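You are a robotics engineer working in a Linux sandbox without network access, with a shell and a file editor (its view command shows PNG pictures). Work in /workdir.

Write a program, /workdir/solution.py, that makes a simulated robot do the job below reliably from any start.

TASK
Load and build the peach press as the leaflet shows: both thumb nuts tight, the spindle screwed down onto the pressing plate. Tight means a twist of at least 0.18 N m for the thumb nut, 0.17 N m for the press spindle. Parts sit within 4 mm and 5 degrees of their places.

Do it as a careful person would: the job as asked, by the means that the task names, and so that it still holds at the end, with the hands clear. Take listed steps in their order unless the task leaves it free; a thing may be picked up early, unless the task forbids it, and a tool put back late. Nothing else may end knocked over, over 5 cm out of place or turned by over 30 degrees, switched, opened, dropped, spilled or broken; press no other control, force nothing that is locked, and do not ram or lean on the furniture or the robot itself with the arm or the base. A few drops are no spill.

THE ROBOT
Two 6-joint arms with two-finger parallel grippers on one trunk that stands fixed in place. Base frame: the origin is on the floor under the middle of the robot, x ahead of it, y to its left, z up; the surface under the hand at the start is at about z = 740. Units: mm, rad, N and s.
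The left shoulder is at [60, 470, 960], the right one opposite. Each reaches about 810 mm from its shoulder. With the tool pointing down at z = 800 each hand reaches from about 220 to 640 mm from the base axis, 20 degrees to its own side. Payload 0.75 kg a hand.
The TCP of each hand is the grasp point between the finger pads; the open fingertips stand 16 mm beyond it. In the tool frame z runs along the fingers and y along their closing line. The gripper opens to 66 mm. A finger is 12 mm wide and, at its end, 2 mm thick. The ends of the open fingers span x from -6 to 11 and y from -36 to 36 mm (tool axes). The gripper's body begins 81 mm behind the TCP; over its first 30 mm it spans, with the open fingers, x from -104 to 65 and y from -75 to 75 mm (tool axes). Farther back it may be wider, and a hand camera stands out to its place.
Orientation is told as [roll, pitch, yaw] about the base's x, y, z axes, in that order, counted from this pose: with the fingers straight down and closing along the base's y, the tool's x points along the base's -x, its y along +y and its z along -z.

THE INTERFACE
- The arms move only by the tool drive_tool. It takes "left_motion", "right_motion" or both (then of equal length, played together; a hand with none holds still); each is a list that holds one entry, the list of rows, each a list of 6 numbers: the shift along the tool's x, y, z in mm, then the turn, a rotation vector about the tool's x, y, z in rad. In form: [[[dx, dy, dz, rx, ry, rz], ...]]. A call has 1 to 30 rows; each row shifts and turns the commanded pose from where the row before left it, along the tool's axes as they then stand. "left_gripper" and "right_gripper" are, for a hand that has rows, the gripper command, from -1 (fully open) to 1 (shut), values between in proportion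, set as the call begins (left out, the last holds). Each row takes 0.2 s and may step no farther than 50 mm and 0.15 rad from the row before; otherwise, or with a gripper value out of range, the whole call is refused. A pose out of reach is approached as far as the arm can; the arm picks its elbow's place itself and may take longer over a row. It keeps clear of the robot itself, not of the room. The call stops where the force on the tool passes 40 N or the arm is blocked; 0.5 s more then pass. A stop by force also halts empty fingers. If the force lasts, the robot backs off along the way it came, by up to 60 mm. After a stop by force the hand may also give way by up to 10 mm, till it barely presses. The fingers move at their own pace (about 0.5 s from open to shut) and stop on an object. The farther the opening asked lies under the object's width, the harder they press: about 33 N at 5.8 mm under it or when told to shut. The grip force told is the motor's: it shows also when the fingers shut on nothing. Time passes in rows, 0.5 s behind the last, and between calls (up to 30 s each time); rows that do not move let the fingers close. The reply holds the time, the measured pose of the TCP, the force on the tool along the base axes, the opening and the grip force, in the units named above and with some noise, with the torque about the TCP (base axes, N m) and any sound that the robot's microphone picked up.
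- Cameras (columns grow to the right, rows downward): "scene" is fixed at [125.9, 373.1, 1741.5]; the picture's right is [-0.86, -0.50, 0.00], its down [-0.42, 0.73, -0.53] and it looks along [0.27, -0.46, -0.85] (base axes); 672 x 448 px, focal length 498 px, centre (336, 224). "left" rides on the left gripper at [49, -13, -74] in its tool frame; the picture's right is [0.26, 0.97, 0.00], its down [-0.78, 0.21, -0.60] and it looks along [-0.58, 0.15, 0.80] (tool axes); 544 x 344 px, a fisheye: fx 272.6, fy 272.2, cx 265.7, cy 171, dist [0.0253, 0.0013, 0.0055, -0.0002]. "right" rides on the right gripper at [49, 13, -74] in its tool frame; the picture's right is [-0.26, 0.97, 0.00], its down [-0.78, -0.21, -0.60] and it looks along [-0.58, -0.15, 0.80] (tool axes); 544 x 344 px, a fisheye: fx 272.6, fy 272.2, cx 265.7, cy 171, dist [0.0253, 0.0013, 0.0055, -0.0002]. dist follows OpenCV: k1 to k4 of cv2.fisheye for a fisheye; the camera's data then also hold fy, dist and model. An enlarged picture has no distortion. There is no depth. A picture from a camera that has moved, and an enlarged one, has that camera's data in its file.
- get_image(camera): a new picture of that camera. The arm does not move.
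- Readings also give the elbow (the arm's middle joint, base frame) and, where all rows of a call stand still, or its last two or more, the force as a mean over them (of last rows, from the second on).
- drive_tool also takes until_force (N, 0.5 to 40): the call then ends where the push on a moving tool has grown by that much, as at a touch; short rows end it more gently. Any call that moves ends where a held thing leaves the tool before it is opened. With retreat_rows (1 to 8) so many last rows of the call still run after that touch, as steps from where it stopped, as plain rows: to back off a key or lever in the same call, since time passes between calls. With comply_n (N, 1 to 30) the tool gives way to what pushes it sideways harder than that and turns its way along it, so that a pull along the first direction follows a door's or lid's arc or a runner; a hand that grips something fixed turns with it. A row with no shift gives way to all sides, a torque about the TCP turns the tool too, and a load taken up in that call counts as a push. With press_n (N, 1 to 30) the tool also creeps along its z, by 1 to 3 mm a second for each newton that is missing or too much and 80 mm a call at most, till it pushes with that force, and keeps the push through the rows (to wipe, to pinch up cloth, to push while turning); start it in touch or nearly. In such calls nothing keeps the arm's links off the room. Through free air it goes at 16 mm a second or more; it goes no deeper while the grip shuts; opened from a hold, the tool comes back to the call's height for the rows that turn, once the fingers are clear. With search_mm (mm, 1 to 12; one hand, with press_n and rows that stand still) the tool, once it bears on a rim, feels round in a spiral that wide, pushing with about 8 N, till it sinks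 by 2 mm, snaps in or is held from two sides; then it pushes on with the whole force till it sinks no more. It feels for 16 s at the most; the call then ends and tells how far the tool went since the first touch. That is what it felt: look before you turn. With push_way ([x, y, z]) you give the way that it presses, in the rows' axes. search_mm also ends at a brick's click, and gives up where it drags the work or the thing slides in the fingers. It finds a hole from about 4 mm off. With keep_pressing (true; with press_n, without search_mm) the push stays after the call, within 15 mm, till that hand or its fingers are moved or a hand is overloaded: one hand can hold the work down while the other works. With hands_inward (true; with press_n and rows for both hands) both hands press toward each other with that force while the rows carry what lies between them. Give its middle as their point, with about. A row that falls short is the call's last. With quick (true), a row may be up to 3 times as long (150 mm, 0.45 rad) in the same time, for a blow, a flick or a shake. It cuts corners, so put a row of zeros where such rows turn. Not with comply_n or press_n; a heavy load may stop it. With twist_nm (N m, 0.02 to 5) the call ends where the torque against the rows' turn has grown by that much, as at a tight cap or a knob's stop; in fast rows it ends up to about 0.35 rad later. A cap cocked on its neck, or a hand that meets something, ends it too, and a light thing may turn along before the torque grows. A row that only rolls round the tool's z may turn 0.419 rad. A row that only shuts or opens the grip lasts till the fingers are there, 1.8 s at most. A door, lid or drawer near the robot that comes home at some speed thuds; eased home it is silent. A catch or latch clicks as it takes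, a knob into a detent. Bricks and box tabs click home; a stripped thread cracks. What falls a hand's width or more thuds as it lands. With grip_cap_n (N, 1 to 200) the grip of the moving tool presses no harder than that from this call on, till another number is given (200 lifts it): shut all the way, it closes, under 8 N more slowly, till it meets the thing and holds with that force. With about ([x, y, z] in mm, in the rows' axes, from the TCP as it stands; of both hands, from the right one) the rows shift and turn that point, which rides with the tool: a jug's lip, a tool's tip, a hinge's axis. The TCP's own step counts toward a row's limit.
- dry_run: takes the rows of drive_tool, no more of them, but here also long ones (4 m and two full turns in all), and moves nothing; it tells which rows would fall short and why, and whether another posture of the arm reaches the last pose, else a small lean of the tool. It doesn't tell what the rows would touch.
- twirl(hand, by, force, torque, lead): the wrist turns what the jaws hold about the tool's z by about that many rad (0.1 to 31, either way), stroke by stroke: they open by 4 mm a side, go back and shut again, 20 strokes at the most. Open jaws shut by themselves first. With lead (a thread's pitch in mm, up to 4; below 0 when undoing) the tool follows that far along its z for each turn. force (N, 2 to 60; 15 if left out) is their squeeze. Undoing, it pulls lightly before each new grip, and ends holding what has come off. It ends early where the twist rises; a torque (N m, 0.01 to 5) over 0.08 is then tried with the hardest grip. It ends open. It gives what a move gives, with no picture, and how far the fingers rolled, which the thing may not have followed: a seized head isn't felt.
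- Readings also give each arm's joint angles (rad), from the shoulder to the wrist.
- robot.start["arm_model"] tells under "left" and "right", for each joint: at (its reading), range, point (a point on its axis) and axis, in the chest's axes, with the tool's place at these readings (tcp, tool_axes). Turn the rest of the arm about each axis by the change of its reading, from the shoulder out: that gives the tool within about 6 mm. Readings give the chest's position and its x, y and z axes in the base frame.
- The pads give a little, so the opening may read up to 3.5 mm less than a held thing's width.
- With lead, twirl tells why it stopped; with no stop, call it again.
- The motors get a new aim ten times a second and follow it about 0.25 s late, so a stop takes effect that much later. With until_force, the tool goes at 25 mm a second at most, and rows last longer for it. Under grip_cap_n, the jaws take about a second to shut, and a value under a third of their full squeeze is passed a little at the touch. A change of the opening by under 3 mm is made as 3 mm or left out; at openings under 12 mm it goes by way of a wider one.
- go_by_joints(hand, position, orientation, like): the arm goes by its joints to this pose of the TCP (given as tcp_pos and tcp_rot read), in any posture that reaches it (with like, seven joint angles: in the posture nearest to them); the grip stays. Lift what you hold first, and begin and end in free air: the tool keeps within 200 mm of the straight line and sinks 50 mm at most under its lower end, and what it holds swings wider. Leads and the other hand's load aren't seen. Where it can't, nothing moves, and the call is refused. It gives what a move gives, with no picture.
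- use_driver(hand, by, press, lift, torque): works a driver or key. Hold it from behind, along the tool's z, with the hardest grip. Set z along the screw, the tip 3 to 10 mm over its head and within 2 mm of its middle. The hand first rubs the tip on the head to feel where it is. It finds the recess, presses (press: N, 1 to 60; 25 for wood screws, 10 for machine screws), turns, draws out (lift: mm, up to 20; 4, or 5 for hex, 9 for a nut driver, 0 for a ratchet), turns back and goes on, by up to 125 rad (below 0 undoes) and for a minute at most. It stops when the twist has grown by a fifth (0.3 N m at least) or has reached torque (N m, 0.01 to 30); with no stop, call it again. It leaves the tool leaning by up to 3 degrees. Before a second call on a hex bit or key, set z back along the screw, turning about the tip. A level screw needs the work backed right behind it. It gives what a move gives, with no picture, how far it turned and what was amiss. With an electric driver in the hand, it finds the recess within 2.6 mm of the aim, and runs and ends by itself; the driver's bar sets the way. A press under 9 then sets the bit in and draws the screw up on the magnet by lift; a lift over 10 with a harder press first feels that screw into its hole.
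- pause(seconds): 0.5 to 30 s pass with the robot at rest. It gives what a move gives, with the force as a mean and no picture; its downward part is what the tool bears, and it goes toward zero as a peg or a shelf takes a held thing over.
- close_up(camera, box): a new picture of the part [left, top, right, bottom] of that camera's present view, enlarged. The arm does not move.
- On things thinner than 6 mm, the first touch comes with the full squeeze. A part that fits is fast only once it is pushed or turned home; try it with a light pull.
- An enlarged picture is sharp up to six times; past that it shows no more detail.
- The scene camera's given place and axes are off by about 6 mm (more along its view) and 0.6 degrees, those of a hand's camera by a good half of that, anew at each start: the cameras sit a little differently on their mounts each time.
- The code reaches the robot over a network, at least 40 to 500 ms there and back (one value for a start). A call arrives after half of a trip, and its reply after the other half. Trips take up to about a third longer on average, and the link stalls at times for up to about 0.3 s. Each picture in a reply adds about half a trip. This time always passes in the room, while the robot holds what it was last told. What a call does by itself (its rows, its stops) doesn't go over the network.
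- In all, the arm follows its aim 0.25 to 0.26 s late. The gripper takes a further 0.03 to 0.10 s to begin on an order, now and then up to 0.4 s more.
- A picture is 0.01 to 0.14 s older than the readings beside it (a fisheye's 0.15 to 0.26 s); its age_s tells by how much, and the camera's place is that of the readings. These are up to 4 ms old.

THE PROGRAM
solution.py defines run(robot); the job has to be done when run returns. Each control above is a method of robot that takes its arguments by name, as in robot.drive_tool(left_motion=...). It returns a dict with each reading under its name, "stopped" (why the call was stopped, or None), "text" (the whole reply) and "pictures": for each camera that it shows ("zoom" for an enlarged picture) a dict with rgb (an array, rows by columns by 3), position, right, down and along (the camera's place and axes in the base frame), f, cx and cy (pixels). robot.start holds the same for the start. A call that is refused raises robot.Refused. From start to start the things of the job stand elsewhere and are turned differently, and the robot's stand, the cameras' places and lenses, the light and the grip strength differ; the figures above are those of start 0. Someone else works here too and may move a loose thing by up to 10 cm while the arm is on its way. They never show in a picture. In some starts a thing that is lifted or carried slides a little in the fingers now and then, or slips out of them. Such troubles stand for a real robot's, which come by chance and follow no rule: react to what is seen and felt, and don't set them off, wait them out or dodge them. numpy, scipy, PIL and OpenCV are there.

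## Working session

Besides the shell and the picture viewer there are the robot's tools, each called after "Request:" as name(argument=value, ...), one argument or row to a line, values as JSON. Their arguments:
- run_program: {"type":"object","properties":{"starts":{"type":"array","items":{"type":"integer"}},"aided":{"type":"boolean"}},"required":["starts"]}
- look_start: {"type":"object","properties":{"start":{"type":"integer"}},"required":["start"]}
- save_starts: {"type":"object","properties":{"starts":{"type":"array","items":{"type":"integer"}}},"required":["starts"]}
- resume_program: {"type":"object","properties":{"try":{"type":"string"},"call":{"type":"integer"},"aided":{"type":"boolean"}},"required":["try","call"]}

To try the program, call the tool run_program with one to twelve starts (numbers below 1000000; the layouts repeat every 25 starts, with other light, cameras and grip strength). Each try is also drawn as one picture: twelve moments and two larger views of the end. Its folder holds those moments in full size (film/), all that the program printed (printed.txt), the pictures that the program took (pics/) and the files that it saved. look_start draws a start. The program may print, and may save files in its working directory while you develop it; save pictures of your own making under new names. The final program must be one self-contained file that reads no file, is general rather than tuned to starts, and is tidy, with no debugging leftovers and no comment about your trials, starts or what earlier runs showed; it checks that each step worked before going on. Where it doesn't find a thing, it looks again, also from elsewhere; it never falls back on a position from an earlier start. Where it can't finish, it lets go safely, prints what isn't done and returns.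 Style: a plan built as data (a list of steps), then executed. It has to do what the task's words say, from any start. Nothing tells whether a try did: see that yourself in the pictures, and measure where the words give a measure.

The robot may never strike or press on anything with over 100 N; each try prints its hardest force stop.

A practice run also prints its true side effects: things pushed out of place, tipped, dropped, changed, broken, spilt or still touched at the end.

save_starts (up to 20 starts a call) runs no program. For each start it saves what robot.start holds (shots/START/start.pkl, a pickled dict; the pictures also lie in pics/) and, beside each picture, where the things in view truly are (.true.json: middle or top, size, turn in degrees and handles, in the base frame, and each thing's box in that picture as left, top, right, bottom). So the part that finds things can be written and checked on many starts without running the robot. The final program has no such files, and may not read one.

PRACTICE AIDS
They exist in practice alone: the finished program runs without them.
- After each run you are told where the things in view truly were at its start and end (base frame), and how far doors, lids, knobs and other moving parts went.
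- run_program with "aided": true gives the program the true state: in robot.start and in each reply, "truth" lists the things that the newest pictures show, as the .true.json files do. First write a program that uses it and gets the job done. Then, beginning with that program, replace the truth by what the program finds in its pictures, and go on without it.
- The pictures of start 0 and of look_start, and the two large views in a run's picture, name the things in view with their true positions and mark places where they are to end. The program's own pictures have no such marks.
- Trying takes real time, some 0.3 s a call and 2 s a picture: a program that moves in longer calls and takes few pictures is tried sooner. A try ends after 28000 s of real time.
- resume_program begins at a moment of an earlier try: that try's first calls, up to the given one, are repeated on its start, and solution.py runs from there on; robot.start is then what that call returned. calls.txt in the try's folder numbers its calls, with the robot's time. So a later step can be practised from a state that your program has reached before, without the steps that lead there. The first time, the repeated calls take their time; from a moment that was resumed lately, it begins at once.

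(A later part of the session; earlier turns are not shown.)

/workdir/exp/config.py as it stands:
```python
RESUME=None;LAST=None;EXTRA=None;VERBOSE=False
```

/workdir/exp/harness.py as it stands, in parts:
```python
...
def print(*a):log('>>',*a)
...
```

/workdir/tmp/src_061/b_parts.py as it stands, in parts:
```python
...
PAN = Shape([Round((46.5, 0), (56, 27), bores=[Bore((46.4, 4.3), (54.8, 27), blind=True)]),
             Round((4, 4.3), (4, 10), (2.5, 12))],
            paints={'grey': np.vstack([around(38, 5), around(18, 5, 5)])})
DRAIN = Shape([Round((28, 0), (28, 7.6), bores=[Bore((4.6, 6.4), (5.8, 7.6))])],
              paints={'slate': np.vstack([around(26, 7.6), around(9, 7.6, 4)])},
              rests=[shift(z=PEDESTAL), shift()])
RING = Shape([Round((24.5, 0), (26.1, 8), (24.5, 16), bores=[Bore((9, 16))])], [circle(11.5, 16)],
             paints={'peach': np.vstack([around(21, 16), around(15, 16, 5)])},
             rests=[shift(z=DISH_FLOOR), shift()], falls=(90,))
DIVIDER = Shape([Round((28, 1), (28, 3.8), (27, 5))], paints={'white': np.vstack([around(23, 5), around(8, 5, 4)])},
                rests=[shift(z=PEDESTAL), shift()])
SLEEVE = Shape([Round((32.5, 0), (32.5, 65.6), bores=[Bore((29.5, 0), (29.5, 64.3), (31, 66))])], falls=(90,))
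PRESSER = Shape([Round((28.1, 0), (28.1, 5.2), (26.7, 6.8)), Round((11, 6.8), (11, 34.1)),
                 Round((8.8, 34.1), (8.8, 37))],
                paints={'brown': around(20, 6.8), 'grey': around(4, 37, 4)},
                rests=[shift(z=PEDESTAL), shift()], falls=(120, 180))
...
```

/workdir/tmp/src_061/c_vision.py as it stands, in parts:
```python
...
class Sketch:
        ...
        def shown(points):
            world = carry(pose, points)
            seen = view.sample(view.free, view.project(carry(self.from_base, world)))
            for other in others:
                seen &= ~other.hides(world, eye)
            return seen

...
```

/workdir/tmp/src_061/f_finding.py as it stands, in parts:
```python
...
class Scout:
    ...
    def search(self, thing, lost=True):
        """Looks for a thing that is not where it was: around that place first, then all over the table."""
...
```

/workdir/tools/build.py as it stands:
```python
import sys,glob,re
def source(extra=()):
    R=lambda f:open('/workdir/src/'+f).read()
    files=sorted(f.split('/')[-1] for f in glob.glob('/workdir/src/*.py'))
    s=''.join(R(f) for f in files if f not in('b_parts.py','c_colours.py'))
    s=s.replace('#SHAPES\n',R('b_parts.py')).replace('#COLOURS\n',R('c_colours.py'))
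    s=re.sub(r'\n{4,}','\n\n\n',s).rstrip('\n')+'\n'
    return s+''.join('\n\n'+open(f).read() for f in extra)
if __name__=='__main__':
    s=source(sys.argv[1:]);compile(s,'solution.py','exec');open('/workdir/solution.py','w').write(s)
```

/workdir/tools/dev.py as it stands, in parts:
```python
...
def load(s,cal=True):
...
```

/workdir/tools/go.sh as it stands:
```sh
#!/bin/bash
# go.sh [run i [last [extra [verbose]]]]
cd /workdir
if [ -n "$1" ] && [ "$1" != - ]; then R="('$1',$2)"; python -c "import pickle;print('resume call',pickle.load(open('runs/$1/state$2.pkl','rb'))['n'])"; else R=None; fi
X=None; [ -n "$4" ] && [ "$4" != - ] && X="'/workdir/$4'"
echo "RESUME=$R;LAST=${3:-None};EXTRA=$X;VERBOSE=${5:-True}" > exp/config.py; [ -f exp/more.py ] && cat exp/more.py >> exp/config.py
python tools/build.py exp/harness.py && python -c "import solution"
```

Request:
run_program(
  starts=[20,21,22,23,24,101,108,110,113,114],
)

```text
start 20: the program ran to its end; ended at 1605 s after 1191 calls; force stops 0; side effects: none; picture: runs/062_start20/film.png
truly, at the start (base frame, mm): press base middle [518.0, -26.0, 811.0], turned -81.0 degrees; juice pan middle [388.0, 209.0, 753.0], turned 92.0 degrees; drain plate middle [621.0, 269.0, 764.0], turned -95.0 degrees; press sleeve middle [383.0, 328.0, 773.0], turned 107.0 degrees; peach ring middle [333.0, -290.0, 752.0], turned -82.0 degrees; divider plate middle [628.0, 354.0, 762.0], turned -95.0 degrees; peach ring middle [344.0, -365.0, 752.0], turned -82.0 degrees; pressing plate middle [614.0, 184.0, 779.0], turned -95.0 degrees; cross bar middle [641.0, -387.0, 748.0], turned 65.0 degrees; thumb nut middle [641.0, -191.0, 748.0], turned -14.0 degrees; thumb nut middle [282.0, -26.0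, 748.0], turned -112.0 degrees; press spindle middle [444.0, -252.0, 756.0], turned -149.0 degrees; fruit dish middle [339.0, -328.0, 744.0], turned -82.0 degrees; plate board middle [621.0, 269.0, 750.0], turned -95.0 degrees; spindle rest middle [557.0, -310.0, 760.0], turned -90.0 degrees
truly, at the end (base frame, mm): press base middle [372.0, -53.0, 811.0], turned -26.0 degrees; juice pan middle [372.0, -53.0, 765.0], turned 144.0 degrees; drain plate middle [372.0, -53.0, 760.0], turned -147.0 degrees; press sleeve middle [372.0, -53.0, 789.0], turned 140.0 degrees; peach ring middle [375.0, -54.0, 793.0], turned 120.0 degrees; divider plate middle [373.0, -53.0, 782.0], turned -146.0 degrees; peach ring middle [372.0, -51.0, 772.0], turned 89.0 degrees; pressing plate middle [373.0, -52.0, 820.0], turned -153.0 degrees; cross bar middle [371.0, -53.0, 863.0], turned -26.0 degrees; thumb nut middle [302.0, -19.0, 879.0], turned -122.0 degrees; thumb nut middle [442.0, -87.0, 879.0], turned -170.0 degrees; press spindle middle [371.0, -53.0, 879.0], turned 13.0 degrees; fruit dish middle [339.0, -328.0, 744.0], turned -82.0 degrees; spindle rest middle [557.0, -310.0, 760.0], turned -90.0 degrees
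Done: look over the table
Done: bring the base within reach
Done: juice pan into the base
Done: drain plate onto the pin
Done: first peach ring
Done: divider plate
second peach ring: it does not sit well, taking it up again
second peach ring: it does not sit well, taking it up again
Done: second peach ring
Done: sleeve over the stack
Done: upper ring in the middle
pressing plate: the pressing plate slipped out of the fingers
pressing plate: looking for it again
Done: pressing plate into the sleeve
Done: cross bar onto the studs
first thumb nut: tight at 0.35 N m
Done: first thumb nut, tight
second thumb nut: no hold, trying again
second thumb nut: tight at 0.38 N m
Done: second thumb nut, tight
press spindle: tight at 0.34 N m
Done: spindle down onto the pressing plate, tight
Done: hands clear

start 21: the program ran to its end; ended at 1441 s after 944 calls; force stops 0; side effects: none; picture: runs/062_start21/film.png
truly, at the start (base frame, mm): press base middle [425.0, -77.0, 811.0], turned -165.0 degrees; juice pan middle [331.0, 163.0, 753.0], turned 132.0 degrees; drain plate middle [527.0, 252.0, 764.0], turned -84.0 degrees; press sleeve middle [377.0, 389.0, 773.0], turned -180.0 degrees; peach ring middle [283.0, -313.0, 752.0], turned -94.0 degrees; divider plate middle [518.0, 336.0, 762.0], turned -84.0 degrees; peach ring middle [277.0, -388.0, 752.0], turned -94.0 degrees; pressing plate middle [537.0, 168.0, 779.0], turned -84.0 degrees; cross bar middle [482.0, -307.0, 759.0], turned -175.0 degrees; thumb nut middle [620.0, -321.0, 748.0], turned -86.0 degrees; thumb nut middle [304.0, -209.0, 748.0], turned 129.0 degrees; press spindle middle [381.0, -431.0, 756.0], turned -58.0 degrees; fruit dish middle [280.0, -351.0, 744.0],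 turned -94.0 degrees; spindle rest middle [494.0, -367.0, 760.0], turned -85.0 degrees; plate board middle [527.0, 252.0, 750.0], turned -84.0 degrees; leaflet middle [756.0, -75.0, 873.0], turned -93.0 degrees
truly, at the end (base frame, mm): press base middle [308.0, -110.0, 811.0], turned -164.0 degrees; juice pan middle [307.0, -110.0, 765.0], turned -152.0 degrees; drain plate middle [307.0, -109.0, 760.0], turned -84.0 degrees; press sleeve middle [308.0, -109.0, 789.0], turned -90.0 degrees; peach ring middle [307.0, -109.0, 772.0], turned -93.0 degrees; pressing plate middle [307.0, -107.0, 820.0], turned -156.0 degrees; cross bar middle [308.0, -109.0, 863.0], turned -164.0 degrees; thumb nut middle [233.0, -131.0, 879.0], turned -21.0 degrees; thumb nut middle [383.0, -88.0, 879.0], turned -124.0 degrees; press spindle middle [308.0, -109.0, 879.0], turned -28.0 degrees; spindle rest middle [494.0, -367.0, 760.0], turned -85.0 degrees; fruit dish middle [280.0, -351.0, 744.0], turned -94.0 degrees; plate board middle [527.0, 252.0, 750.0], turned -84.0 degrees
Done: look over the table
Done: bring the base within reach
Done: juice pan into the base
Done: drain plate onto the pin
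Done: first peach ring
Done: divider plate
Done: second peach ring
Done: sleeve over the stack
Done: upper ring in the middle
Done: pressing plate into the sleeve
Done: cross bar onto the studs
first thumb nut: tight at 0.36 N m
Done: first thumb nut, tight
second thumb nut: tight at 0.35 N m
Done: second thumb nut, tight
press spindle: tight at 0.34 N m
Done: spindle down onto the pressing plate, tight
Done: hands clear

start 22: the program ran to its end; ended at 1850 s after 1162 calls; force stops 0; side effects: none; picture: runs/062_start22/film.png
truly, at the start (base frame, mm): press base middle [468.0, -114.0, 811.0], turned 160.0 degrees; juice pan middle [305.0, 152.0, 753.0], turned -95.0 degrees; drain plate middle [505.0, 232.0, 764.0], turned -109.0 degrees; press sleeve middle [326.0, 309.0, 773.0], turned 100.0 degrees; peach ring middle [331.0, -331.0, 752.0], turned -69.0 degrees; divider plate middle [533.0, 312.0, 762.0], turned -109.0 degrees; peach ring middle [358.0, -403.0, 752.0], turned -69.0 degrees; pressing plate middle [477.0, 152.0, 779.0], turned -109.0 degrees; cross bar middle [622.0, -353.0, 753.0], turned 172.0 degrees; thumb nut middle [311.0, 20.0, 748.0], turned -46.0 degrees; thumb nut middle [273.0, -107.0, 748.0], turned -168.0 degrees; press spindle middle [474.0, -524.0, 756.0], turned 66.0 degrees; fruit dish middle [345.0, -367.0, 744.0], turned -69.0 degrees; spindle rest middle [651.0, -399.0, 760.0], turned -108.0 degrees; plate board middle [505.0, 232.0, 750.0], turned -109.0 degrees
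truly, at the end (base frame, mm): press base middle [360.0, -109.0, 811.0], turned 170.0 degrees; juice pan middle [359.0, -109.0, 765.0], turned 108.0 degrees; drain plate middle [359.0, -110.0, 760.0], turned 13.0 degrees; press sleeve middle [358.0, -110.0, 789.0], turned -169.0 degrees; peach ring middle [355.0, -112.0, 793.0], turned -116.0 degrees; peach ring middle [357.0, -111.0, 772.0], turned 91.0 degrees; pressing plate middle [357.0, -110.0, 820.0], turned -168.0 degrees; cross bar middle [359.0, -110.0, 863.0], turned 170.0 degrees; thumb nut middle [437.0, -122.0, 879.0], turned -74.0 degrees; thumb nut middle [283.0, -95.0, 879.0], turned -73.0 degrees; press spindle middle [359.0, -110.0, 879.0], turned 146.0 degrees; fruit dish middle [345.0, -367.0, 744.0], turned -69.0 degrees; spindle rest middle [651.0, -399.0, 760.0], turned -108.0 degrees; plate board middle [505.0, 232.0, 750.0], turned -109.0 degrees
Done: look over the table
Done: bring the base within reach
juice pan: no hold, trying again
Done: juice pan into the base
Done: drain plate onto the pin
Done: first peach ring
Done: divider plate
Done: second peach ring
press sleeve: it does not sit well, taking it up again
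Done: sleeve over the stack
Done: upper ring in the middle
Done: pressing plate into the sleeve
Done: cross bar onto the studs
first thumb nut: tight at 0.35 N m
Done: first thumb nut, tight
second thumb nut: tight at 0.36 N m
Done: second thumb nut, tight
press spindle: tight at 0.41 N m
Done: spindle down onto the pressing plate, tight
Done: hands clear

start 23: the program ran to its end; ended at 1551 s after 1010 calls; force stops 0; side effects: none; picture: runs/062_start23/film.png
truly, at the start (base frame, mm): press base middle [359.0, -62.0, 811.0], turned -170.0 degrees; juice pan middle [593.0, -49.0, 753.0], turned 144.0 degrees; drain plate middle [608.0, 189.0, 764.0], turned -96.0 degrees; press sleeve middle [358.0, 188.0, 773.0], turned 77.0 degrees; peach ring middle [319.0, -366.0, 752.0], turned -76.0 degrees; divider plate middle [616.0, 274.0, 762.0], turned -96.0 degrees; peach ring middle [338.0, -440.0, 752.0], turned -76.0 degrees; pressing plate middle [600.0, 105.0, 779.0], turned -96.0 degrees; cross bar middle [649.0, -464.0, 754.0], turned -163.0 degrees; thumb nut middle [501.0, -271.0, 748.0], turned -40.0 degrees; thumb nut middle [408.0, -236.0, 748.0], turned -82.0 degrees; press spindle middle [560.0, -186.0, 756.0], turned 26.0 degrees; fruit dish middle [329.0, -403.0, 744.0], turned -76.0 degrees; spindle rest middle [612.0, -411.0, 760.0], turned -68.0 degrees
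truly, at the end (base frame, mm): press base middle [349.0, -92.0, 811.0], turned 179.0 degrees; juice pan middle [349.0, -91.0, 765.0], turned -161.0 degrees; drain plate middle [349.0, -91.0, 760.0], turned -123.0 degrees; press sleeve middle [350.0, -91.0, 789.0], turned -75.0 degrees; peach ring middle [348.0, -92.0, 793.0], turned -36.0 degrees; divider plate middle [349.0, -90.0, 782.0], turned -141.0 degrees; peach ring middle [348.0, -92.0, 772.0], turned -18.0 degrees; pressing plate middle [348.0, -91.0, 820.0], turned -153.0 degrees; cross bar middle [349.0, -92.0, 863.0], turned 179.0 degrees; thumb nut middle [271.0, -90.0, 879.0], turned -24.0 degrees; thumb nut middle [427.0, -93.0, 879.0], turned -88.0 degrees; press spindle middle [349.0, -92.0, 879.0], turned -64.0 degrees; fruit dish middle [329.0, -403.0, 744.0], turned -76.0 degrees; spindle rest middle [612.0, -411.0, 760.0], turned -68.0 degrees
Done: look over the table
Done: bring the base within reach
Done: juice pan into the base
Done: drain plate onto the pin
Done: first peach ring
Done: divider plate
Done: second peach ring
Done: sleeve over the stack
Done: upper ring in the middle
pressing plate: no hold, trying again
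Done: pressing plate into the sleeve
Done: cross bar onto the studs
first thumb nut: tight at 0.37 N m
Done: first thumb nut, tight
second thumb nut: tight at 0.38 N m
Done: second thumb nut, tight
press spindle: tight at 0.34 N m
Done: spindle down onto the pressing plate, tight
Done: hands clear

start 24: the program ran to its end; ended at 1642 s after 1117 calls; force stops 0; side effects: none; picture: runs/062_start24/film.png
truly, at the start (base frame, mm): press base middle [546.0, 0.0, 811.0], turned 73.0 degrees; juice pan middle [374.0, 39.0, 753.0], turned -82.0 degrees; drain plate middle [571.0, 308.0, 764.0], turned -91.0 degrees; press sleeve middle [430.0, 278.0, 773.0], turned 33.0 degrees; peach ring middle [380.0, -301.0, 752.0], turned -118.0 degrees; divider plate middle [572.0, 393.0, 762.0], turned -91.0 degrees; peach ring middle [344.0, -368.0, 752.0], turned -118.0 degrees; pressing plate middle [570.0, 223.0, 779.0], turned -91.0 degrees; cross bar middle [416.0, -262.0, 761.0], turned -7.0 degrees; thumb nut middle [483.0, -368.0, 748.0], turned 0.0 degrees; thumb nut middle [476.0, -248.0, 749.0], turned 27.0 degrees; press spindle middle [541.0, -520.0, 756.0], turned -33.0 degrees; fruit dish middle [362.0, -335.0, 744.0], turned -118.0 degrees; spindle rest middle [557.0, -310.0, 760.0], turned -90.0 degrees; plate board middle [571.0, 308.0, 750.0], turned -91.0 degrees
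truly, at the end (base frame, mm): press base middle [377.0, -61.0, 811.0], turned 140.0 degrees; juice pan middle [376.0, -61.0, 765.0], turned -44.0 degrees; press sleeve middle [377.0, -63.0, 789.0], turned 39.0 degrees; peach ring middle [377.0, -63.0, 793.0], turned -101.0 degrees; divider plate middle [377.0, -62.0, 782.0], turned -174.0 degrees; peach ring middle [377.0, -63.0, 772.0], turned -51.0 degrees; pressing plate middle [378.0, -62.0, 820.0], turned -98.0 degrees; cross bar middle [377.0, -62.0, 863.0], turned 140.0 degrees; thumb nut middle [316.0, -12.0, 879.0], turned 74.0 degrees; thumb nut middle [437.0, -111.0, 879.0], turned 19.0 degrees; press spindle middle [377.0, -62.0, 879.0], turned 144.0 degrees; fruit dish middle [362.0, -335.0, 744.0], turned -118.0 degrees; spindle rest middle [557.0, -310.0, 760.0], turned -90.0 degrees; plate board middle [571.0, 308.0, 750.0], turned -91.0 degrees
Done: look over the table
Done: bring the base within reach
Done: juice pan into the base
Done: drain plate onto the pin
Done: first peach ring
Done: divider plate
Done: second peach ring
Done: sleeve over the stack
Done: upper ring in the middle
pressing plate: no hold, trying again
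Done: pressing plate into the sleeve
Done: cross bar onto the studs
first thumb nut: tight at 0.35 N m
Done: first thumb nut, tight
second thumb nut: tight at 0.36 N m
Done: second thumb nut, tight
press spindle: tight at 0.37 N m
Done: spindle down onto the pressing plate, tight
Done: hands clear

start 101: the program ran to its end; ended at 1580 s after 1163 calls; force stops 0; side effects: none; picture: runs/062_start101/film.png
truly, at the start (base frame, mm): press base middle [546.0, -41.0, 811.0], turned -94.0 degrees; juice pan middle [359.0, 92.0, 753.0], turned 58.0 degrees; drain plate middle [542.0, 218.0, 764.0], turned -96.0 degrees; press sleeve middle [383.0, 446.0, 773.0], turned -23.0 degrees; peach ring middle [325.0, -266.0, 752.0], turned -106.0 degrees; divider plate middle [551.0, 302.0, 762.0], turned -96.0 degrees; peach ring middle [303.0, -339.0, 752.0], turned -106.0 degrees; pressing plate middle [532.0, 133.0, 779.0], turned -96.0 degrees; cross bar middle [407.0, -239.0, 748.0], turned 136.0 degrees; thumb nut middle [663.0, -116.0, 748.0], turned 118.0 degrees; thumb nut middle [640.0, -299.0, 748.0], turned -99.0 degrees; press spindle middle [566.0, -496.0, 756.0], turned 87.0 degrees; plate board middle [542.0, 218.0, 750.0], turned -96.0 degrees; fruit dish middle [314.0, -302.0, 744.0], turned -106.0 degrees; spindle rest middle [557.0, -310.0, 760.0], turned -90.0 degrees
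truly, at the end (base frame, mm): press base middle [342.0, -92.0, 811.0], turned -108.0 degrees; juice pan middle [342.0, -92.0, 765.0], turned -95.0 degrees; drain plate middle [341.0, -92.0, 760.0], turned -54.0 degrees; press sleeve middle [340.0, -92.0, 789.0], turned 63.0 degrees; peach ring middle [339.0, -94.0, 793.0], turned -30.0 degrees; divider plate middle [341.0, -92.0, 782.0], turned -41.0 degrees; peach ring middle [341.0, -93.0, 772.0], turned -109.0 degrees; pressing plate middle [339.0, -94.0, 820.0], turned -71.0 degrees; cross bar middle [342.0, -91.0, 863.0], turned -108.0 degrees; thumb nut middle [318.0, -166.0, 879.0], turned -76.0 degrees; thumb nut middle [366.0, -17.0, 879.0], turned -71.0 degrees; press spindle middle [342.0, -91.0, 879.0], turned 144.0 degrees; fruit dish middle [311.0, -305.0, 744.0], turned -103.0 degrees; spindle rest middle [557.0, -310.0, 760.0], turned -90.0 degrees; plate board middle [542.0, 218.0, 750.0], turned -96.0 degrees
Done: look over the table
Done: bring the base within reach
Done: juice pan into the base
Done: drain plate onto the pin
Done: first peach ring
Done: divider plate
Done: second peach ring
Done: sleeve over the stack
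Done: upper ring in the middle
Done: pressing plate into the sleeve
Done: cross bar onto the studs
first thumb nut: tight at 0.37 N m
Done: first thumb nut, tight
second thumb nut: tight at 0.39 N m
Done: second thumb nut, tight
press spindle: tight at 0.34 N m
Done: spindle down onto the pressing plate, tight
Done: hands clear

start 108: the program ran to its end; ended at 1686 s after 1182 calls; force stops 0; side effects: none; picture: runs/062_start108/film.png
truly, at the start (base frame, mm): press base middle [542.0, 21.0, 811.0], turned 72.0 degrees; juice pan middle [358.0, 231.0, 753.0], turned 175.0 degrees; drain plate middle [589.0, 329.0, 764.0], turned -94.0 degrees; press sleeve middle [480.0, 259.0, 773.0], turned -32.0 degrees; peach ring middle [342.0, -294.0, 752.0], turned -87.0 degrees; divider plate middle [595.0, 414.0, 762.0], turned -94.0 degrees; peach ring middle [346.0, -370.0, 752.0], turned -87.0 degrees; pressing plate middle [583.0, 245.0, 779.0], turned -94.0 degrees; cross bar middle [390.0, -34.0, 748.0], turned 103.0 degrees; thumb nut middle [339.0, -173.0, 748.0], turned 25.0 degrees; thumb nut middle [536.0, -410.0, 748.0], turned -137.0 degrees; press spindle middle [493.0, -172.0, 756.0], turned 165.0 degrees; fruit dish middle [344.0, -332.0, 744.0], turned -87.0 degrees; spindle rest middle [607.0, -310.0, 760.0], turned -90.0 degrees; plate board middle [589.0, 329.0, 750.0], turned -94.0 degrees
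truly, at the end (base frame, mm): press base middle [379.0, -64.0, 811.0], turned 142.0 degrees; juice pan middle [378.0, -65.0, 765.0], turned -13.0 degrees; drain plate middle [378.0, -65.0, 760.0], turned 58.0 degrees; press sleeve middle [378.0, -63.0, 789.0], turned 142.0 degrees; peach ring middle [378.0, -66.0, 772.0], turned -143.0 degrees; divider plate middle [378.0, -64.0, 782.0], turned -130.0 degrees; peach ring middle [377.0, -63.0, 793.0], turned -3.0 degrees; pressing plate middle [378.0, -62.0, 820.0], turned -160.0 degrees; cross bar middle [379.0, -64.0, 863.0], turned -38.0 degrees; thumb nut middle [441.0, -112.0, 879.0], turned -3.0 degrees; thumb nut middle [317.0, -17.0, 879.0], turned -82.0 degrees; press spindle middle [379.0, -64.0, 879.0], turned -117.0 degrees; fruit dish middle [344.0, -332.0, 744.0], turned -87.0 degrees; spindle rest middle [607.0, -310.0, 760.0], turned -90.0 degrees; plate board middle [589.0, 329.0, 750.0], turned -94.0 degrees
Done: look over the table
Done: bring the base within reach
Done: juice pan into the base
Done: drain plate onto the pin
Done: first peach ring
Done: divider plate
Done: second peach ring
Done: sleeve over the stack
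Done: upper ring in the middle
Done: pressing plate into the sleeve
Done: cross bar onto the studs
first thumb nut: tight at 0.37 N m
Done: first thumb nut, tight
second thumb nut: tight at 0.34 N m
Done: second thumb nut, tight
press spindle: tight at 0.34 N m
Done: spindle down onto the pressing plate, tight
Done: hands clear

start 110: the program ran to its end; ended at 1563 s after 1119 calls; force stops 2, the hardest at 40 N; side effects: none; picture: runs/062_start110/film.png
truly, at the start (base frame, mm): press base middle [329.0, -138.0, 811.0], turned -143.0 degrees; juice pan middle [280.0, 102.0, 753.0], turned 177.0 degrees; drain plate middle [502.0, 264.0, 764.0], turned -106.0 degrees; press sleeve middle [278.0, 243.0, 773.0], turned -175.0 degrees; peach ring middle [296.0, -369.0, 752.0], turned -88.0 degrees; divider plate middle [525.0, 346.0, 762.0], turned -106.0 degrees; peach ring middle [298.0, -445.0, 752.0], turned -88.0 degrees; pressing plate middle [478.0, 182.0, 779.0], turned -106.0 degrees; cross bar middle [606.0, -96.0, 748.0], turned 119.0 degrees; thumb nut middle [506.0, -306.0, 748.0], turned 48.0 degrees; thumb nut middle [414.0, -308.0, 748.0], turned 8.0 degrees; press spindle middle [605.0, -366.0, 758.0], turned 52.0 degrees; fruit dish middle [297.0, -407.0, 744.0], turned -88.0 degrees; spindle rest middle [600.0, -315.0, 760.0], turned -79.0 degrees; plate board middle [502.0, 264.0, 750.0], turned -106.0 degrees
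truly, at the end (base frame, mm): press base middle [329.0, -138.0, 811.0], turned -143.0 degrees; juice pan middle [329.0, -137.0, 765.0], turned -165.0 degrees; drain plate middle [329.0, -136.0, 760.0], turned 125.0 degrees; press sleeve middle [330.0, -135.0, 789.0], turned 31.0 degrees; peach ring middle [329.0, -137.0, 793.0], turned -57.0 degrees; divider plate middle [330.0, -136.0, 782.0], turned -15.0 degrees; pressing plate middle [329.0, -135.0, 820.0], turned -177.0 degrees; cross bar middle [329.0, -138.0, 863.0], turned 38.0 degrees; thumb nut middle [391.0, -91.0, 879.0], turned 63.0 degrees; thumb nut middle [267.0, -185.0, 879.0], turned 16.0 degrees; press spindle middle [329.0, -138.0, 879.0], turned 26.0 degrees; fruit dish middle [297.0, -407.0, 744.0], turned -88.0 degrees; spindle rest middle [600.0, -315.0, 760.0], turned -79.0 degrees; plate board middle [502.0, 264.0, 750.0], turned -106.0 degrees
Done: look over the table
Done: bring the base within reach
Done: juice pan into the base
Done: drain plate onto the pin
Done: first peach ring
Done: divider plate
Done: second peach ring
press sleeve: it does not go down, trying again
Done: sleeve over the stack
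Done: upper ring in the middle
Done: pressing plate into the sleeve
The left arm was stopped on its way.
The left arm was stopped on its way.
Done: cross bar onto the studs
first thumb nut: tight at 0.36 N m
Done: first thumb nut, tight
second thumb nut: tight at 0.37 N m
Done: second thumb nut, tight
press spindle: no hold, trying again
press spindle: tight at 0.34 N m
Done: spindle down onto the pressing plate, tight
Done: hands clear

start 113: the program ran to its end; ended at 1537 s after 1115 calls; force stops 0; side effects: none; picture: runs/062_start113/film.png
truly, at the start (base frame, mm): press base middle [402.0, 21.0, 811.0], turned -167.0 degrees; juice pan middle [375.0, 265.0, 753.0], turned 115.0 degrees; drain plate middle [579.0, 219.0, 764.0], turned -86.0 degrees; press sleeve middle [381.0, 401.0, 773.0], turned -90.0 degrees; peach ring middle [306.0, -286.0, 752.0], turned -95.0 degrees; divider plate middle [574.0, 304.0, 762.0], turned -86.0 degrees; peach ring middle [300.0, -362.0, 752.0], turned -95.0 degrees; pressing plate middle [585.0, 135.0, 779.0], turned -86.0 degrees; cross bar middle [624.0, -294.0, 758.0], turned 159.0 degrees; thumb nut middle [508.0, -108.0, 748.0], turned 40.0 degrees; thumb nut middle [461.0, -290.0, 748.0], turned -56.0 degrees; press spindle middle [308.0, -488.0, 756.0], turned -32.0 degrees; fruit dish middle [303.0, -324.0, 744.0], turned -95.0 degrees; plate board middle [579.0, 219.0, 750.0], turned -86.0 degrees; spindle rest middle [603.0, -241.0, 760.0], turned -84.0 degrees
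truly, at the end (base frame, mm): press base middle [362.0, -85.0, 811.0], turned 159.0 degrees; juice pan middle [361.0, -85.0, 765.0], turned 172.0 degrees; drain plate middle [361.0, -84.0, 760.0], turned -105.0 degrees; press sleeve middle [362.0, -83.0, 789.0], turned 71.0 degrees; peach ring middle [364.0, -85.0, 793.0], turned -58.0 degrees; divider plate middle [363.0, -84.0, 782.0], turned -108.0 degrees; pressing plate middle [362.0, -84.0, 820.0], turned -148.0 degrees; cross bar middle [361.0, -84.0, 863.0], turned 159.0 degrees; thumb nut middle [435.0, -113.0, 879.0], turned 35.0 degrees; thumb nut middle [289.0, -56.0, 879.0], turned -45.0 degrees; press spindle middle [361.0, -84.0, 879.0], turned -122.0 degrees; fruit dish middle [301.0, -322.0, 744.0], turned -94.0 degrees; spindle rest middle [603.0, -242.0, 760.0], turned -84.0 degrees
Done: look over the table
Done: bring the base within reach
Done: juice pan into the base
Done: drain plate onto the pin
Done: first peach ring
Done: divider plate
second peach ring: the second peach ring slipped out of the fingers
second peach ring: looking for it again
Done: second peach ring
Done: sleeve over the stack
Done: upper ring in the middle
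Done: pressing plate into the sleeve
Done: cross bar onto the studs
first thumb nut: tight at 0.37 N m
Done: first thumb nut, tight
second thumb nut: tight at 0.35 N m
Done: second thumb nut, tight
press spindle: tight at 0.33 N m
Done: spindle down onto the pressing plate, tight
Done: hands clear

start 114: the program ran to its end; ended at 1499 s after 1128 calls; force stops 0; side effects: none; picture: runs/062_start114/film.png
truly, at the start (base frame, mm): press base middle [551.0, -25.0, 811.0], turned -112.0 degrees; juice pan middle [346.0, 168.0, 753.0], turned 134.0 degrees; drain plate middle [532.0, 307.0, 764.0], turned -93.0 degrees; press sleeve middle [335.0, 333.0, 773.0], turned -101.0 degrees; peach ring middle [337.0, -272.0, 752.0], turned -90.0 degrees; divider plate middle [536.0, 392.0, 762.0], turned -93.0 degrees; peach ring middle [337.0, -348.0, 752.0], turned -90.0 degrees; pressing plate middle [528.0, 223.0, 779.0], turned -93.0 degrees; cross bar middle [435.0, -370.0, 748.0], turned -77.0 degrees; thumb nut middle [322.0, -453.0, 748.0], turned -42.0 degrees; thumb nut middle [253.0, -322.0, 748.0], turned -33.0 degrees; press spindle middle [624.0, -290.0, 771.0], turned 117.0 degrees; fruit dish middle [337.0, -310.0, 744.0], turned -90.0 degrees; spindle rest middle [612.0, -332.0, 760.0], turned -93.0 degrees
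truly, at the end (base frame, mm): press base middle [370.0, -64.0, 811.0], turned -39.0 degrees; juice pan middle [369.0, -64.0, 765.0], turned 148.0 degrees; press sleeve middle [370.0, -64.0, 789.0], turned 76.0 degrees; peach ring middle [371.0, -66.0, 793.0], turned 52.0 degrees; peach ring middle [370.0, -63.0, 772.0], turned -51.0 degrees; pressing plate middle [370.0, -63.0, 820.0], turned 0.0 degrees; cross bar middle [370.0, -64.0, 863.0], turned 141.0 degrees; thumb nut middle [310.0, -14.0, 879.0], turned 69.0 degrees; thumb nut middle [430.0, -113.0, 879.0], turned 52.0 degrees; press spindle middle [370.0, -64.0, 879.0], turned 176.0 degrees; fruit dish middle [338.0, -310.0, 744.0], turned -90.0 degrees; spindle rest middle [610.0, -333.0, 760.0], turned -93.0 degrees; plate board middle [532.0, 307.0, 750.0], turned -93.0 degrees
Done: look over the table
Done: bring the base within reach
Done: juice pan into the base
Done: drain plate onto the pin
Done: first peach ring
divider plate: it does not sit well, taking it up again
Done: divider plate
Done: second peach ring
Done: sleeve over the stack
Done: upper ring in the middle
Done: pressing plate into the sleeve
cross bar: looking for it again
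Done: cross bar onto the studs
first thumb nut: tight at 0.36 N m
Done: first thumb nut, tight
second thumb nut: tight at 0.36 N m
Done: second thumb nut, tight
press spindle: tight at 0.34 N m
Done: spindle down onto the pressing plate, tight
Done: hands clear
```

```bash
cd /workdir && cp solution.py tmp/solution_062.py; for d in runs/062_*; do echo "== $d: $(grep -c '^Done' $d/printed.txt) done; $(grep -v '^Done' $d/printed.txt | tr '\n' ';' | cut -c1-600)"; done
```

```text
== runs/062_start101: 15 done; first thumb nut: tight at 0.37 N m;second thumb nut: tight at 0.39 N m;press spindle: tight at 0.34 N m;
== runs/062_start108: 15 done; first thumb nut: tight at 0.37 N m;second thumb nut: tight at 0.34 N m;press spindle: tight at 0.34 N m;
== runs/062_start110: 15 done; press sleeve: it does not go down, trying again;The left arm was stopped on its way.;The left arm was stopped on its way.;first thumb nut: tight at 0.36 N m;second thumb nut: tight at 0.37 N m;press spindle: no hold, trying again;press spindle: tight at 0.34 N m;
== runs/062_start113: 15 done; second peach ring: the second peach ring slipped out of the fingers;second peach ring: looking for it again;first thumb nut: tight at 0.37 N m;second thumb nut: tight at 0.35 N m;press spindle: tight at 0.33 N m;
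== runs/062_start114: 15 done; divider plate: it does not sit well, taking it up again;cross bar: looking for it again;first thumb nut: tight at 0.36 N m;second thumb nut: tight at 0.36 N m;press spindle: tight at 0.34 N m;
== runs/062_start20: 15 done; second peach ring: it does not sit well, taking it up again;second peach ring: it does not sit well, taking it up again;pressing plate: the pressing plate slipped out of the fingers;pressing plate: looking for it again;first thumb nut: tight at 0.35 N m;second thumb nut: no hold, trying again;second thumb nut: tight at 0.38 N m;press spindle: tight at 0.34 N m;
== runs/062_start21: 15 done; first thumb nut: tight at 0.36 N m;second thumb nut: tight at 0.35 N m;press spindle: tight at 0.34 N m;
== runs/062_start22: 15 done; juice pan: no hold, trying again;press sleeve: it does not sit well, taking it up again;first thumb nut: tight at 0.35 N m;second thumb nut: tight at 0.36 N m;press spindle: tight at 0.41 N m;
== runs/062_start23: 15 done; pressing plate: no hold, trying again;first thumb nut: tight at 0.37 N m;second thumb nut: tight at 0.38 N m;press spindle: tight at 0.34 N m;
== runs/062_start24: 15 done; pressing plate: no hold, trying again;first thumb nut: tight at 0.35 N m;second thumb nut: tight at 0.36 N m;press spindle: tight at 0.37 N m;
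```

```bash
cd /workdir; ls runs/062_start22 runs/062_start22/pics | head -12; ls runs/062_start22/pics | wc -l; ls runs/062_start22/pics | grep -c true; python - <<'E'
import glob,json,numpy as np
for f in sorted(glob.glob('/workdir/runs/062_start22/pics/*.json')):
    j=json.load(open(f))
    p=j.get('position')
    if p and np.hypot(p[0]-360,p[1]+109)<130:print(f.split('/')[-1][:-5],np.round(p).astype(int).tolist(),end='; ')
E
```

```text
runs/062_start22:
calls.txt
film
film.png
pics
printed.txt
solution.py

runs/062_start22/pics:
000_left.json
000_left.png
000_right.json
262
0
034_zoom [408, -138, 1141]; 038_zoom [341, -138, 1173]; 070_zoom [387, -38, 1144]; 086_zoom [408, -225, 1132]; 090_zoom [429, -138, 1150]; 097_zoom [341, -112, 1126]; 1008_zoom [485, -113, 964]; 101_zoom [429, -206, 1139]; 1025_zoom [486, -111, 970]; 1038_zoom [453, -72, 964]; 1041_zoom [486, -112, 965]; 1095_zoom [311, -101, 1040]; 1097_zoom [311, -101, 1040]; 1109_zoom [313, -106, 1002]; 1114_zoom [274, -93, 1027]; 1119_zoom [408, -94, 1034]; 1136_zoom [405, -97, 993]; 113_zoom [232, -129, 876]; 1147_zoom [407, -96, 994]; 1158_zoom [407, -95, 992]; 1167_zoom [407, -96, 990]; 1178_zoom [407, -95, 989]; 1189_zoom [407, -96, 987]; 1202_zoom [332, -67, 989]; 1205_zoom [407, -95, 990]; 146_zoom [382, -213, 827]; 166_zoom [316, -139, 1070]; 220_zoom [402, -6, 869]; 223_zoom [402, -6, 868]; 239_zoom [398, -9, 848]; 245_zoom [397, 8, 890]; 304_zoom [329, -102, 890]; 307_zoom [329, -102, 889]; 321_zoom [328, -105, 860]; 328_zoom [337, -101, 906]; 356_zoom [372, -137, 888]; 358_zoom [372, -137, 888]; 375_zoom [372, -138, 868]; 381_zoom [362, -133, 914]; 407_zoom [376, -98, 902]; 409_zoom [376, -99, 902]; 426_zoom [375, -101, 881]; 431_zoom [375, -76, 918]; 457_zoom [326, -107, 910]; 459_zoom [326, -108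, 909]; 468_zoom [324, -106, 890]; 475_zoom [332, -102, 936]; 500_zoom [349, -94, 976]; 502_zoom [349, -94, 976]; 535_zoom [346, -98, 912]; 543_zoom [356, -72, 943]; 549_zoom [323, -146, 949]; 567_zoom [320, -141, 959]; 569_zoom [320, -141, 959]; 608_zoom [318, -138, 900]; 617_zoom [319, -138, 948]; 621_zoom [314, -136, 940]; 645_zoom [310, -44, 934]; 647_zoom [309, -44, 934]; 675_zoom [311, -45, 889]; 683_zoom [298, -27, 922]; 715_zoom [297, -84, 987]; 717_zoom [296, -84, 986]; 720_zoom [383, -133, 985]; 747_zoom [296, -83, 934]; 752_zoom [286, -80, 985]; 757_zoom [339, -189, 883]; 774_zoom [250, -136, 996]; 776_zoom [250, -136, 996]; 779_zoom [266, -103, 993]; 795_zoom [249, -135, 972]; 800_zoom [248, -138, 1023]; 804_zoom [329, -73, 1005]; 817_zoom [328, -72, 965]; 828_zoom [329, -72, 966]; 839_zoom [329, -71, 973]; 850_zoom [329, -72, 964]; 859_zoom [328, -72, 964]; 871_zoom [329, -73, 968]; 881_zoom [262, -46, 965]; 884_zoom [325, -71, 966]; 908_zoom [286, -22, 883]; 922_zoom [392, -146, 998]; 924_zoom [392, -147, 998]; 927_zoom [391, -151, 1001]; 929_zoom [391, -152, 1002]; 932_zoom [423, -124, 1004]; 945_zoom [392, -153, 971]; 950_zoom [390, -153, 1023]; 954_zoom [484, -114, 1011]; 967_zoom [484, -114, 970]; 976_zoom [485, -112, 970]; 987_zoom [485, -112, 968]; 999_zoom [486, -112, 968]; 
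```

```bash
cd /workdir && tools/go.sh - - None - False
```

```text
(no output)
```

Request:
run_program(
  starts=[22,101,110],
  aided=true,
)

```text
start 22: the program ran to its end; ended at 1820 s after 1134 calls; force stops 0; side effects: none; picture: runs/063_start22/film.png
truly, at the start (base frame, mm): press base middle [468.0, -114.0, 811.0], turned 160.0 degrees; juice pan middle [305.0, 152.0, 753.0], turned -95.0 degrees; drain plate middle [505.0, 232.0, 764.0], turned -109.0 degrees; press sleeve middle [326.0, 309.0, 773.0], turned 100.0 degrees; peach ring middle [331.0, -331.0, 752.0], turned -69.0 degrees; divider plate middle [533.0, 312.0, 762.0], turned -109.0 degrees; peach ring middle [358.0, -403.0, 752.0], turned -69.0 degrees; pressing plate middle [477.0, 152.0, 779.0], turned -109.0 degrees; cross bar middle [622.0, -353.0, 753.0], turned 172.0 degrees; thumb nut middle [311.0, 20.0, 748.0], turned -46.0 degrees; thumb nut middle [273.0, -107.0, 748.0], turned -168.0 degrees; press spindle middle [474.0, -524.0, 756.0], turned 66.0 degrees; fruit dish middle [345.0, -367.0, 744.0], turned -69.0 degrees; spindle rest middle [651.0, -399.0, 760.0], turned -108.0 degrees; plate board middle [505.0, 232.0, 750.0], turned -109.0 degrees
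truly, at the end (base frame, mm): press base middle [361.0, -110.0, 811.0], turned 171.0 degrees; juice pan middle [361.0, -111.0, 765.0], turned 110.0 degrees; drain plate middle [361.0, -111.0, 760.0], turned 16.0 degrees; press sleeve middle [359.0, -110.0, 789.0], turned -157.0 degrees; peach ring middle [360.0, -114.0, 793.0], turned -113.0 degrees; peach ring middle [359.0, -112.0, 772.0], turned -19.0 degrees; pressing plate middle [360.0, -110.0, 820.0], turned 118.0 degrees; cross bar middle [361.0, -110.0, 863.0], turned 171.0 degrees; thumb nut middle [438.0, -122.0, 879.0], turned -72.0 degrees; thumb nut middle [284.0, -97.0, 879.0], turned -58.0 degrees; press spindle middle [361.0, -110.0, 879.0], turned 144.0 degrees; fruit dish middle [344.0, -367.0, 744.0], turned -69.0 degrees; spindle rest middle [651.0, -399.0, 760.0], turned -108.0 degrees; plate board middle [505.0, 232.0, 750.0], turned -109.0 degrees

start 101: the program ran to its end; ended at 1683 s after 1273 calls; force stops 0; side effects: none; picture: runs/063_start101/film.png
truly, at the start (base frame, mm): press base middle [546.0, -41.0, 811.0], turned -94.0 degrees; juice pan middle [359.0, 92.0, 753.0], turned 58.0 degrees; drain plate middle [542.0, 218.0, 764.0], turned -96.0 degrees; press sleeve middle [383.0, 446.0, 773.0], turned -23.0 degrees; peach ring middle [325.0, -266.0, 752.0], turned -106.0 degrees; divider plate middle [551.0, 302.0, 762.0], turned -96.0 degrees; peach ring middle [303.0, -339.0, 752.0], turned -106.0 degrees; pressing plate middle [532.0, 133.0, 779.0], turned -96.0 degrees; cross bar middle [407.0, -239.0, 748.0], turned 136.0 degrees; thumb nut middle [663.0, -116.0, 748.0], turned 118.0 degrees; thumb nut middle [640.0, -299.0, 748.0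], turned -99.0 degrees; press spindle middle [566.0, -496.0, 756.0], turned 87.0 degrees; plate board middle [542.0, 218.0, 750.0], turned -96.0 degrees; fruit dish middle [314.0, -302.0, 744.0], turned -106.0 degrees; spindle rest middle [557.0, -310.0, 760.0], turned -90.0 degrees
truly, at the end (base frame, mm): press base middle [337.0, -93.0, 811.0], turned -110.0 degrees; juice pan middle [337.0, -93.0, 765.0], turned -128.0 degrees; drain plate middle [337.0, -93.0, 760.0], turned -57.0 degrees; press sleeve middle [336.0, -93.0, 789.0], turned 62.0 degrees; peach ring middle [337.0, -94.0, 793.0], turned -35.0 degrees; divider plate middle [336.0, -93.0, 782.0], turned -42.0 degrees; peach ring middle [336.0, -93.0, 772.0], turned -114.0 degrees; pressing plate middle [336.0, -94.0, 820.0], turned -72.0 degrees; cross bar middle [337.0, -93.0, 863.0], turned -110.0 degrees; thumb nut middle [364.0, -19.0, 879.0], turned -146.0 degrees; thumb nut middle [311.0, -166.0, 879.0], turned -71.0 degrees; press spindle middle [337.0, -93.0, 879.0], turned -39.0 degrees; fruit dish middle [314.0, -302.0, 744.0], turned -106.0 degrees; spindle rest middle [557.0, -310.0, 760.0], turned -90.0 degrees

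start 110: the program ran to its end; ended at 1514 s after 1067 calls; force stops 1, the hardest at 40 N; side effects: none; picture: runs/063_start110/film.png
truly, at the start (base frame, mm): press base middle [329.0, -138.0, 811.0], turned -143.0 degrees; juice pan middle [280.0, 102.0, 753.0], turned 177.0 degrees; drain plate middle [502.0, 264.0, 764.0], turned -106.0 degrees; press sleeve middle [278.0, 243.0, 773.0], turned -175.0 degrees; peach ring middle [296.0, -369.0, 752.0], turned -88.0 degrees; divider plate middle [525.0, 346.0, 762.0], turned -106.0 degrees; peach ring middle [298.0, -445.0, 752.0], turned -88.0 degrees; pressing plate middle [478.0, 182.0, 779.0], turned -106.0 degrees; cross bar middle [606.0, -96.0, 748.0], turned 119.0 degrees; thumb nut middle [506.0, -306.0, 748.0], turned 48.0 degrees; thumb nut middle [414.0, -308.0, 748.0], turned 8.0 degrees; press spindle middle [605.0, -366.0, 758.0], turned 52.0 degrees; fruit dish middle [297.0, -407.0, 744.0], turned -88.0 degrees; spindle rest middle [600.0, -315.0, 760.0], turned -79.0 degrees; plate board middle [502.0, 264.0, 750.0], turned -106.0 degrees
truly, at the end (base frame, mm): press base middle [329.0, -138.0, 811.0], turned -143.0 degrees; juice pan middle [329.0, -137.0, 765.0], turned 179.0 degrees; drain plate middle [329.0, -137.0, 760.0], turned 127.0 degrees; press sleeve middle [328.0, -135.0, 789.0], turned 23.0 degrees; peach ring middle [330.0, -138.0, 793.0], turned -64.0 degrees; divider plate middle [328.0, -137.0, 782.0], turned -7.0 degrees; pressing plate middle [328.0, -135.0, 820.0], turned -175.0 degrees; cross bar middle [329.0, -138.0, 863.0], turned 38.0 degrees; thumb nut middle [391.0, -90.0, 879.0], turned 47.0 degrees; thumb nut middle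 [267.0, -185.0, 879.0], turned 4.0 degrees; press spindle middle [329.0, -138.0, 879.0], turned 28.0 degrees; fruit dish middle [297.0, -407.0, 744.0], turned -88.0 degrees; spindle rest middle [600.0, -315.0, 760.0], turned -79.0 degrees; plate board middle [502.0, 264.0, 750.0], turned -106.0 degrees
```

```bash
cd /workdir && cat > tools/stack.py <<'E'
# stack.py RUN... : true offsets of the stack's parts from the base, as they change
import sys,re,glob
for d in sorted(sum((glob.glob('/workdir/runs/'+a+'*') for a in sys.argv[1:]),[])):
    print('\n'+d.split('/')[-1],end=' ');P={};shown={}
    for l in open(d+'/log.txt'):
        m=re.search(r'== (\d+)',l)
        if m:print(f'|{m[1]}',end=' ')
        if '>>' in l and 'tight' not in l:print('!',end=' ')
        m=re.search(r'(try_centring|is_seated) (RING|SLEEVE|PRESSER|PAN|DRAIN|DIVIDER).*moved \[(.*?)\]',l)
        if m:v=list(map(float,m[3].split()));print(f'<{(v[0]**2+v[1]**2)**.5:.1f}>',end=' ')
        if '~' in l:
            for k,x,y,z in re.findall(r'(\w+)\((-?\d+),(-?\d+),(\d+),',l):P[k]=(int(x),int(y),int(z))
            for k,z in dict(pan=765,drain=760,ring0=772,divider=782,ring1=793,sleeve=789,pressing=820).items():
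                if k in P and 'base' in P and abs(P[k][2]-z)<2:
                    o=(P[k][0]-P['base'][0],P[k][1]-P['base'][1])
                    if shown.get(k)!=o:print(f'{k[:3] if k[0]!="r" else "r"+k[-1]}{o[0]},{o[1]}',end=' ');shown[k]=o
E
python tools/stack.py 063
```

```text
063_start101 |0 |1 |2 <1.7> |3 pan-1,0 pan0,-1 dra0,-1 <0.8> |4 r12,-7 r12,-8 r10,-5 r11,-4 r0-1,-2 dra-1,0 r0-4,0 <4.0> ! r0-1,1 <1.9> |5 div-1,-1 <1.2> |6 r10,0 <1.2> |7 pan-1,-1 r0-1,0 r10,-1 sle-1,0 r1-1,-1 sle-1,-1 <1.7> |8 <1.3> |9 pre-3,0 r10,-1 pre-2,-2 <0.6> |10 |11 sle-2,-1 r10,-2 r10,-1 sle-1,-1 |12 pan0,0 dra0,0 r00,0 div0,0 r11,-1 sle-1,0 pre-1,-1 |13 div-1,0 r10,-1 r0-1,0 |14 
063_start110 |0 |1 |2 <0.5> |3 pan0,0 pan0,1 dra0,1 <1.6> |4 r1-2,0 r0-1,1 r0-1,2 <0.8> |5 div-1,2 <1.3> |6 r0-1,1 div0,1 r11,0 <1.8> |7 r0-1,2 div-1,1 sle0,2 sle0,3 <0.6> |8 <2.0> |9 r11,1 sle-1,3 pre-1,3 <0.9> |10 ! ! ! |11 |12 div-1,2 dra0,2 sle0,3 |13 dra0,1 div-1,1 r11,0 sle-1,3 |14 
063_start22 |0 |1 |2 <1.2> |3 pan1,0 pan0,-1 dra-1,-1 <0.9> |4 r10,-2 r1-1,-2 r0-2,-2 <0.6> |5 div-2,0 <1.0> |6 div-1,-1 r1-2,-2 <0.9> |7 sle-1,-2 sle-2,-1 <1.6> |8 <1.3> |9 r1-1,-3 sle-2,0 pre-1,2 r1-1,-4 pre-1,0 <0.9> |10 ! ! |11 |12 dra0,-1 pre0,0 |13 pre-1,0 |14 
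```

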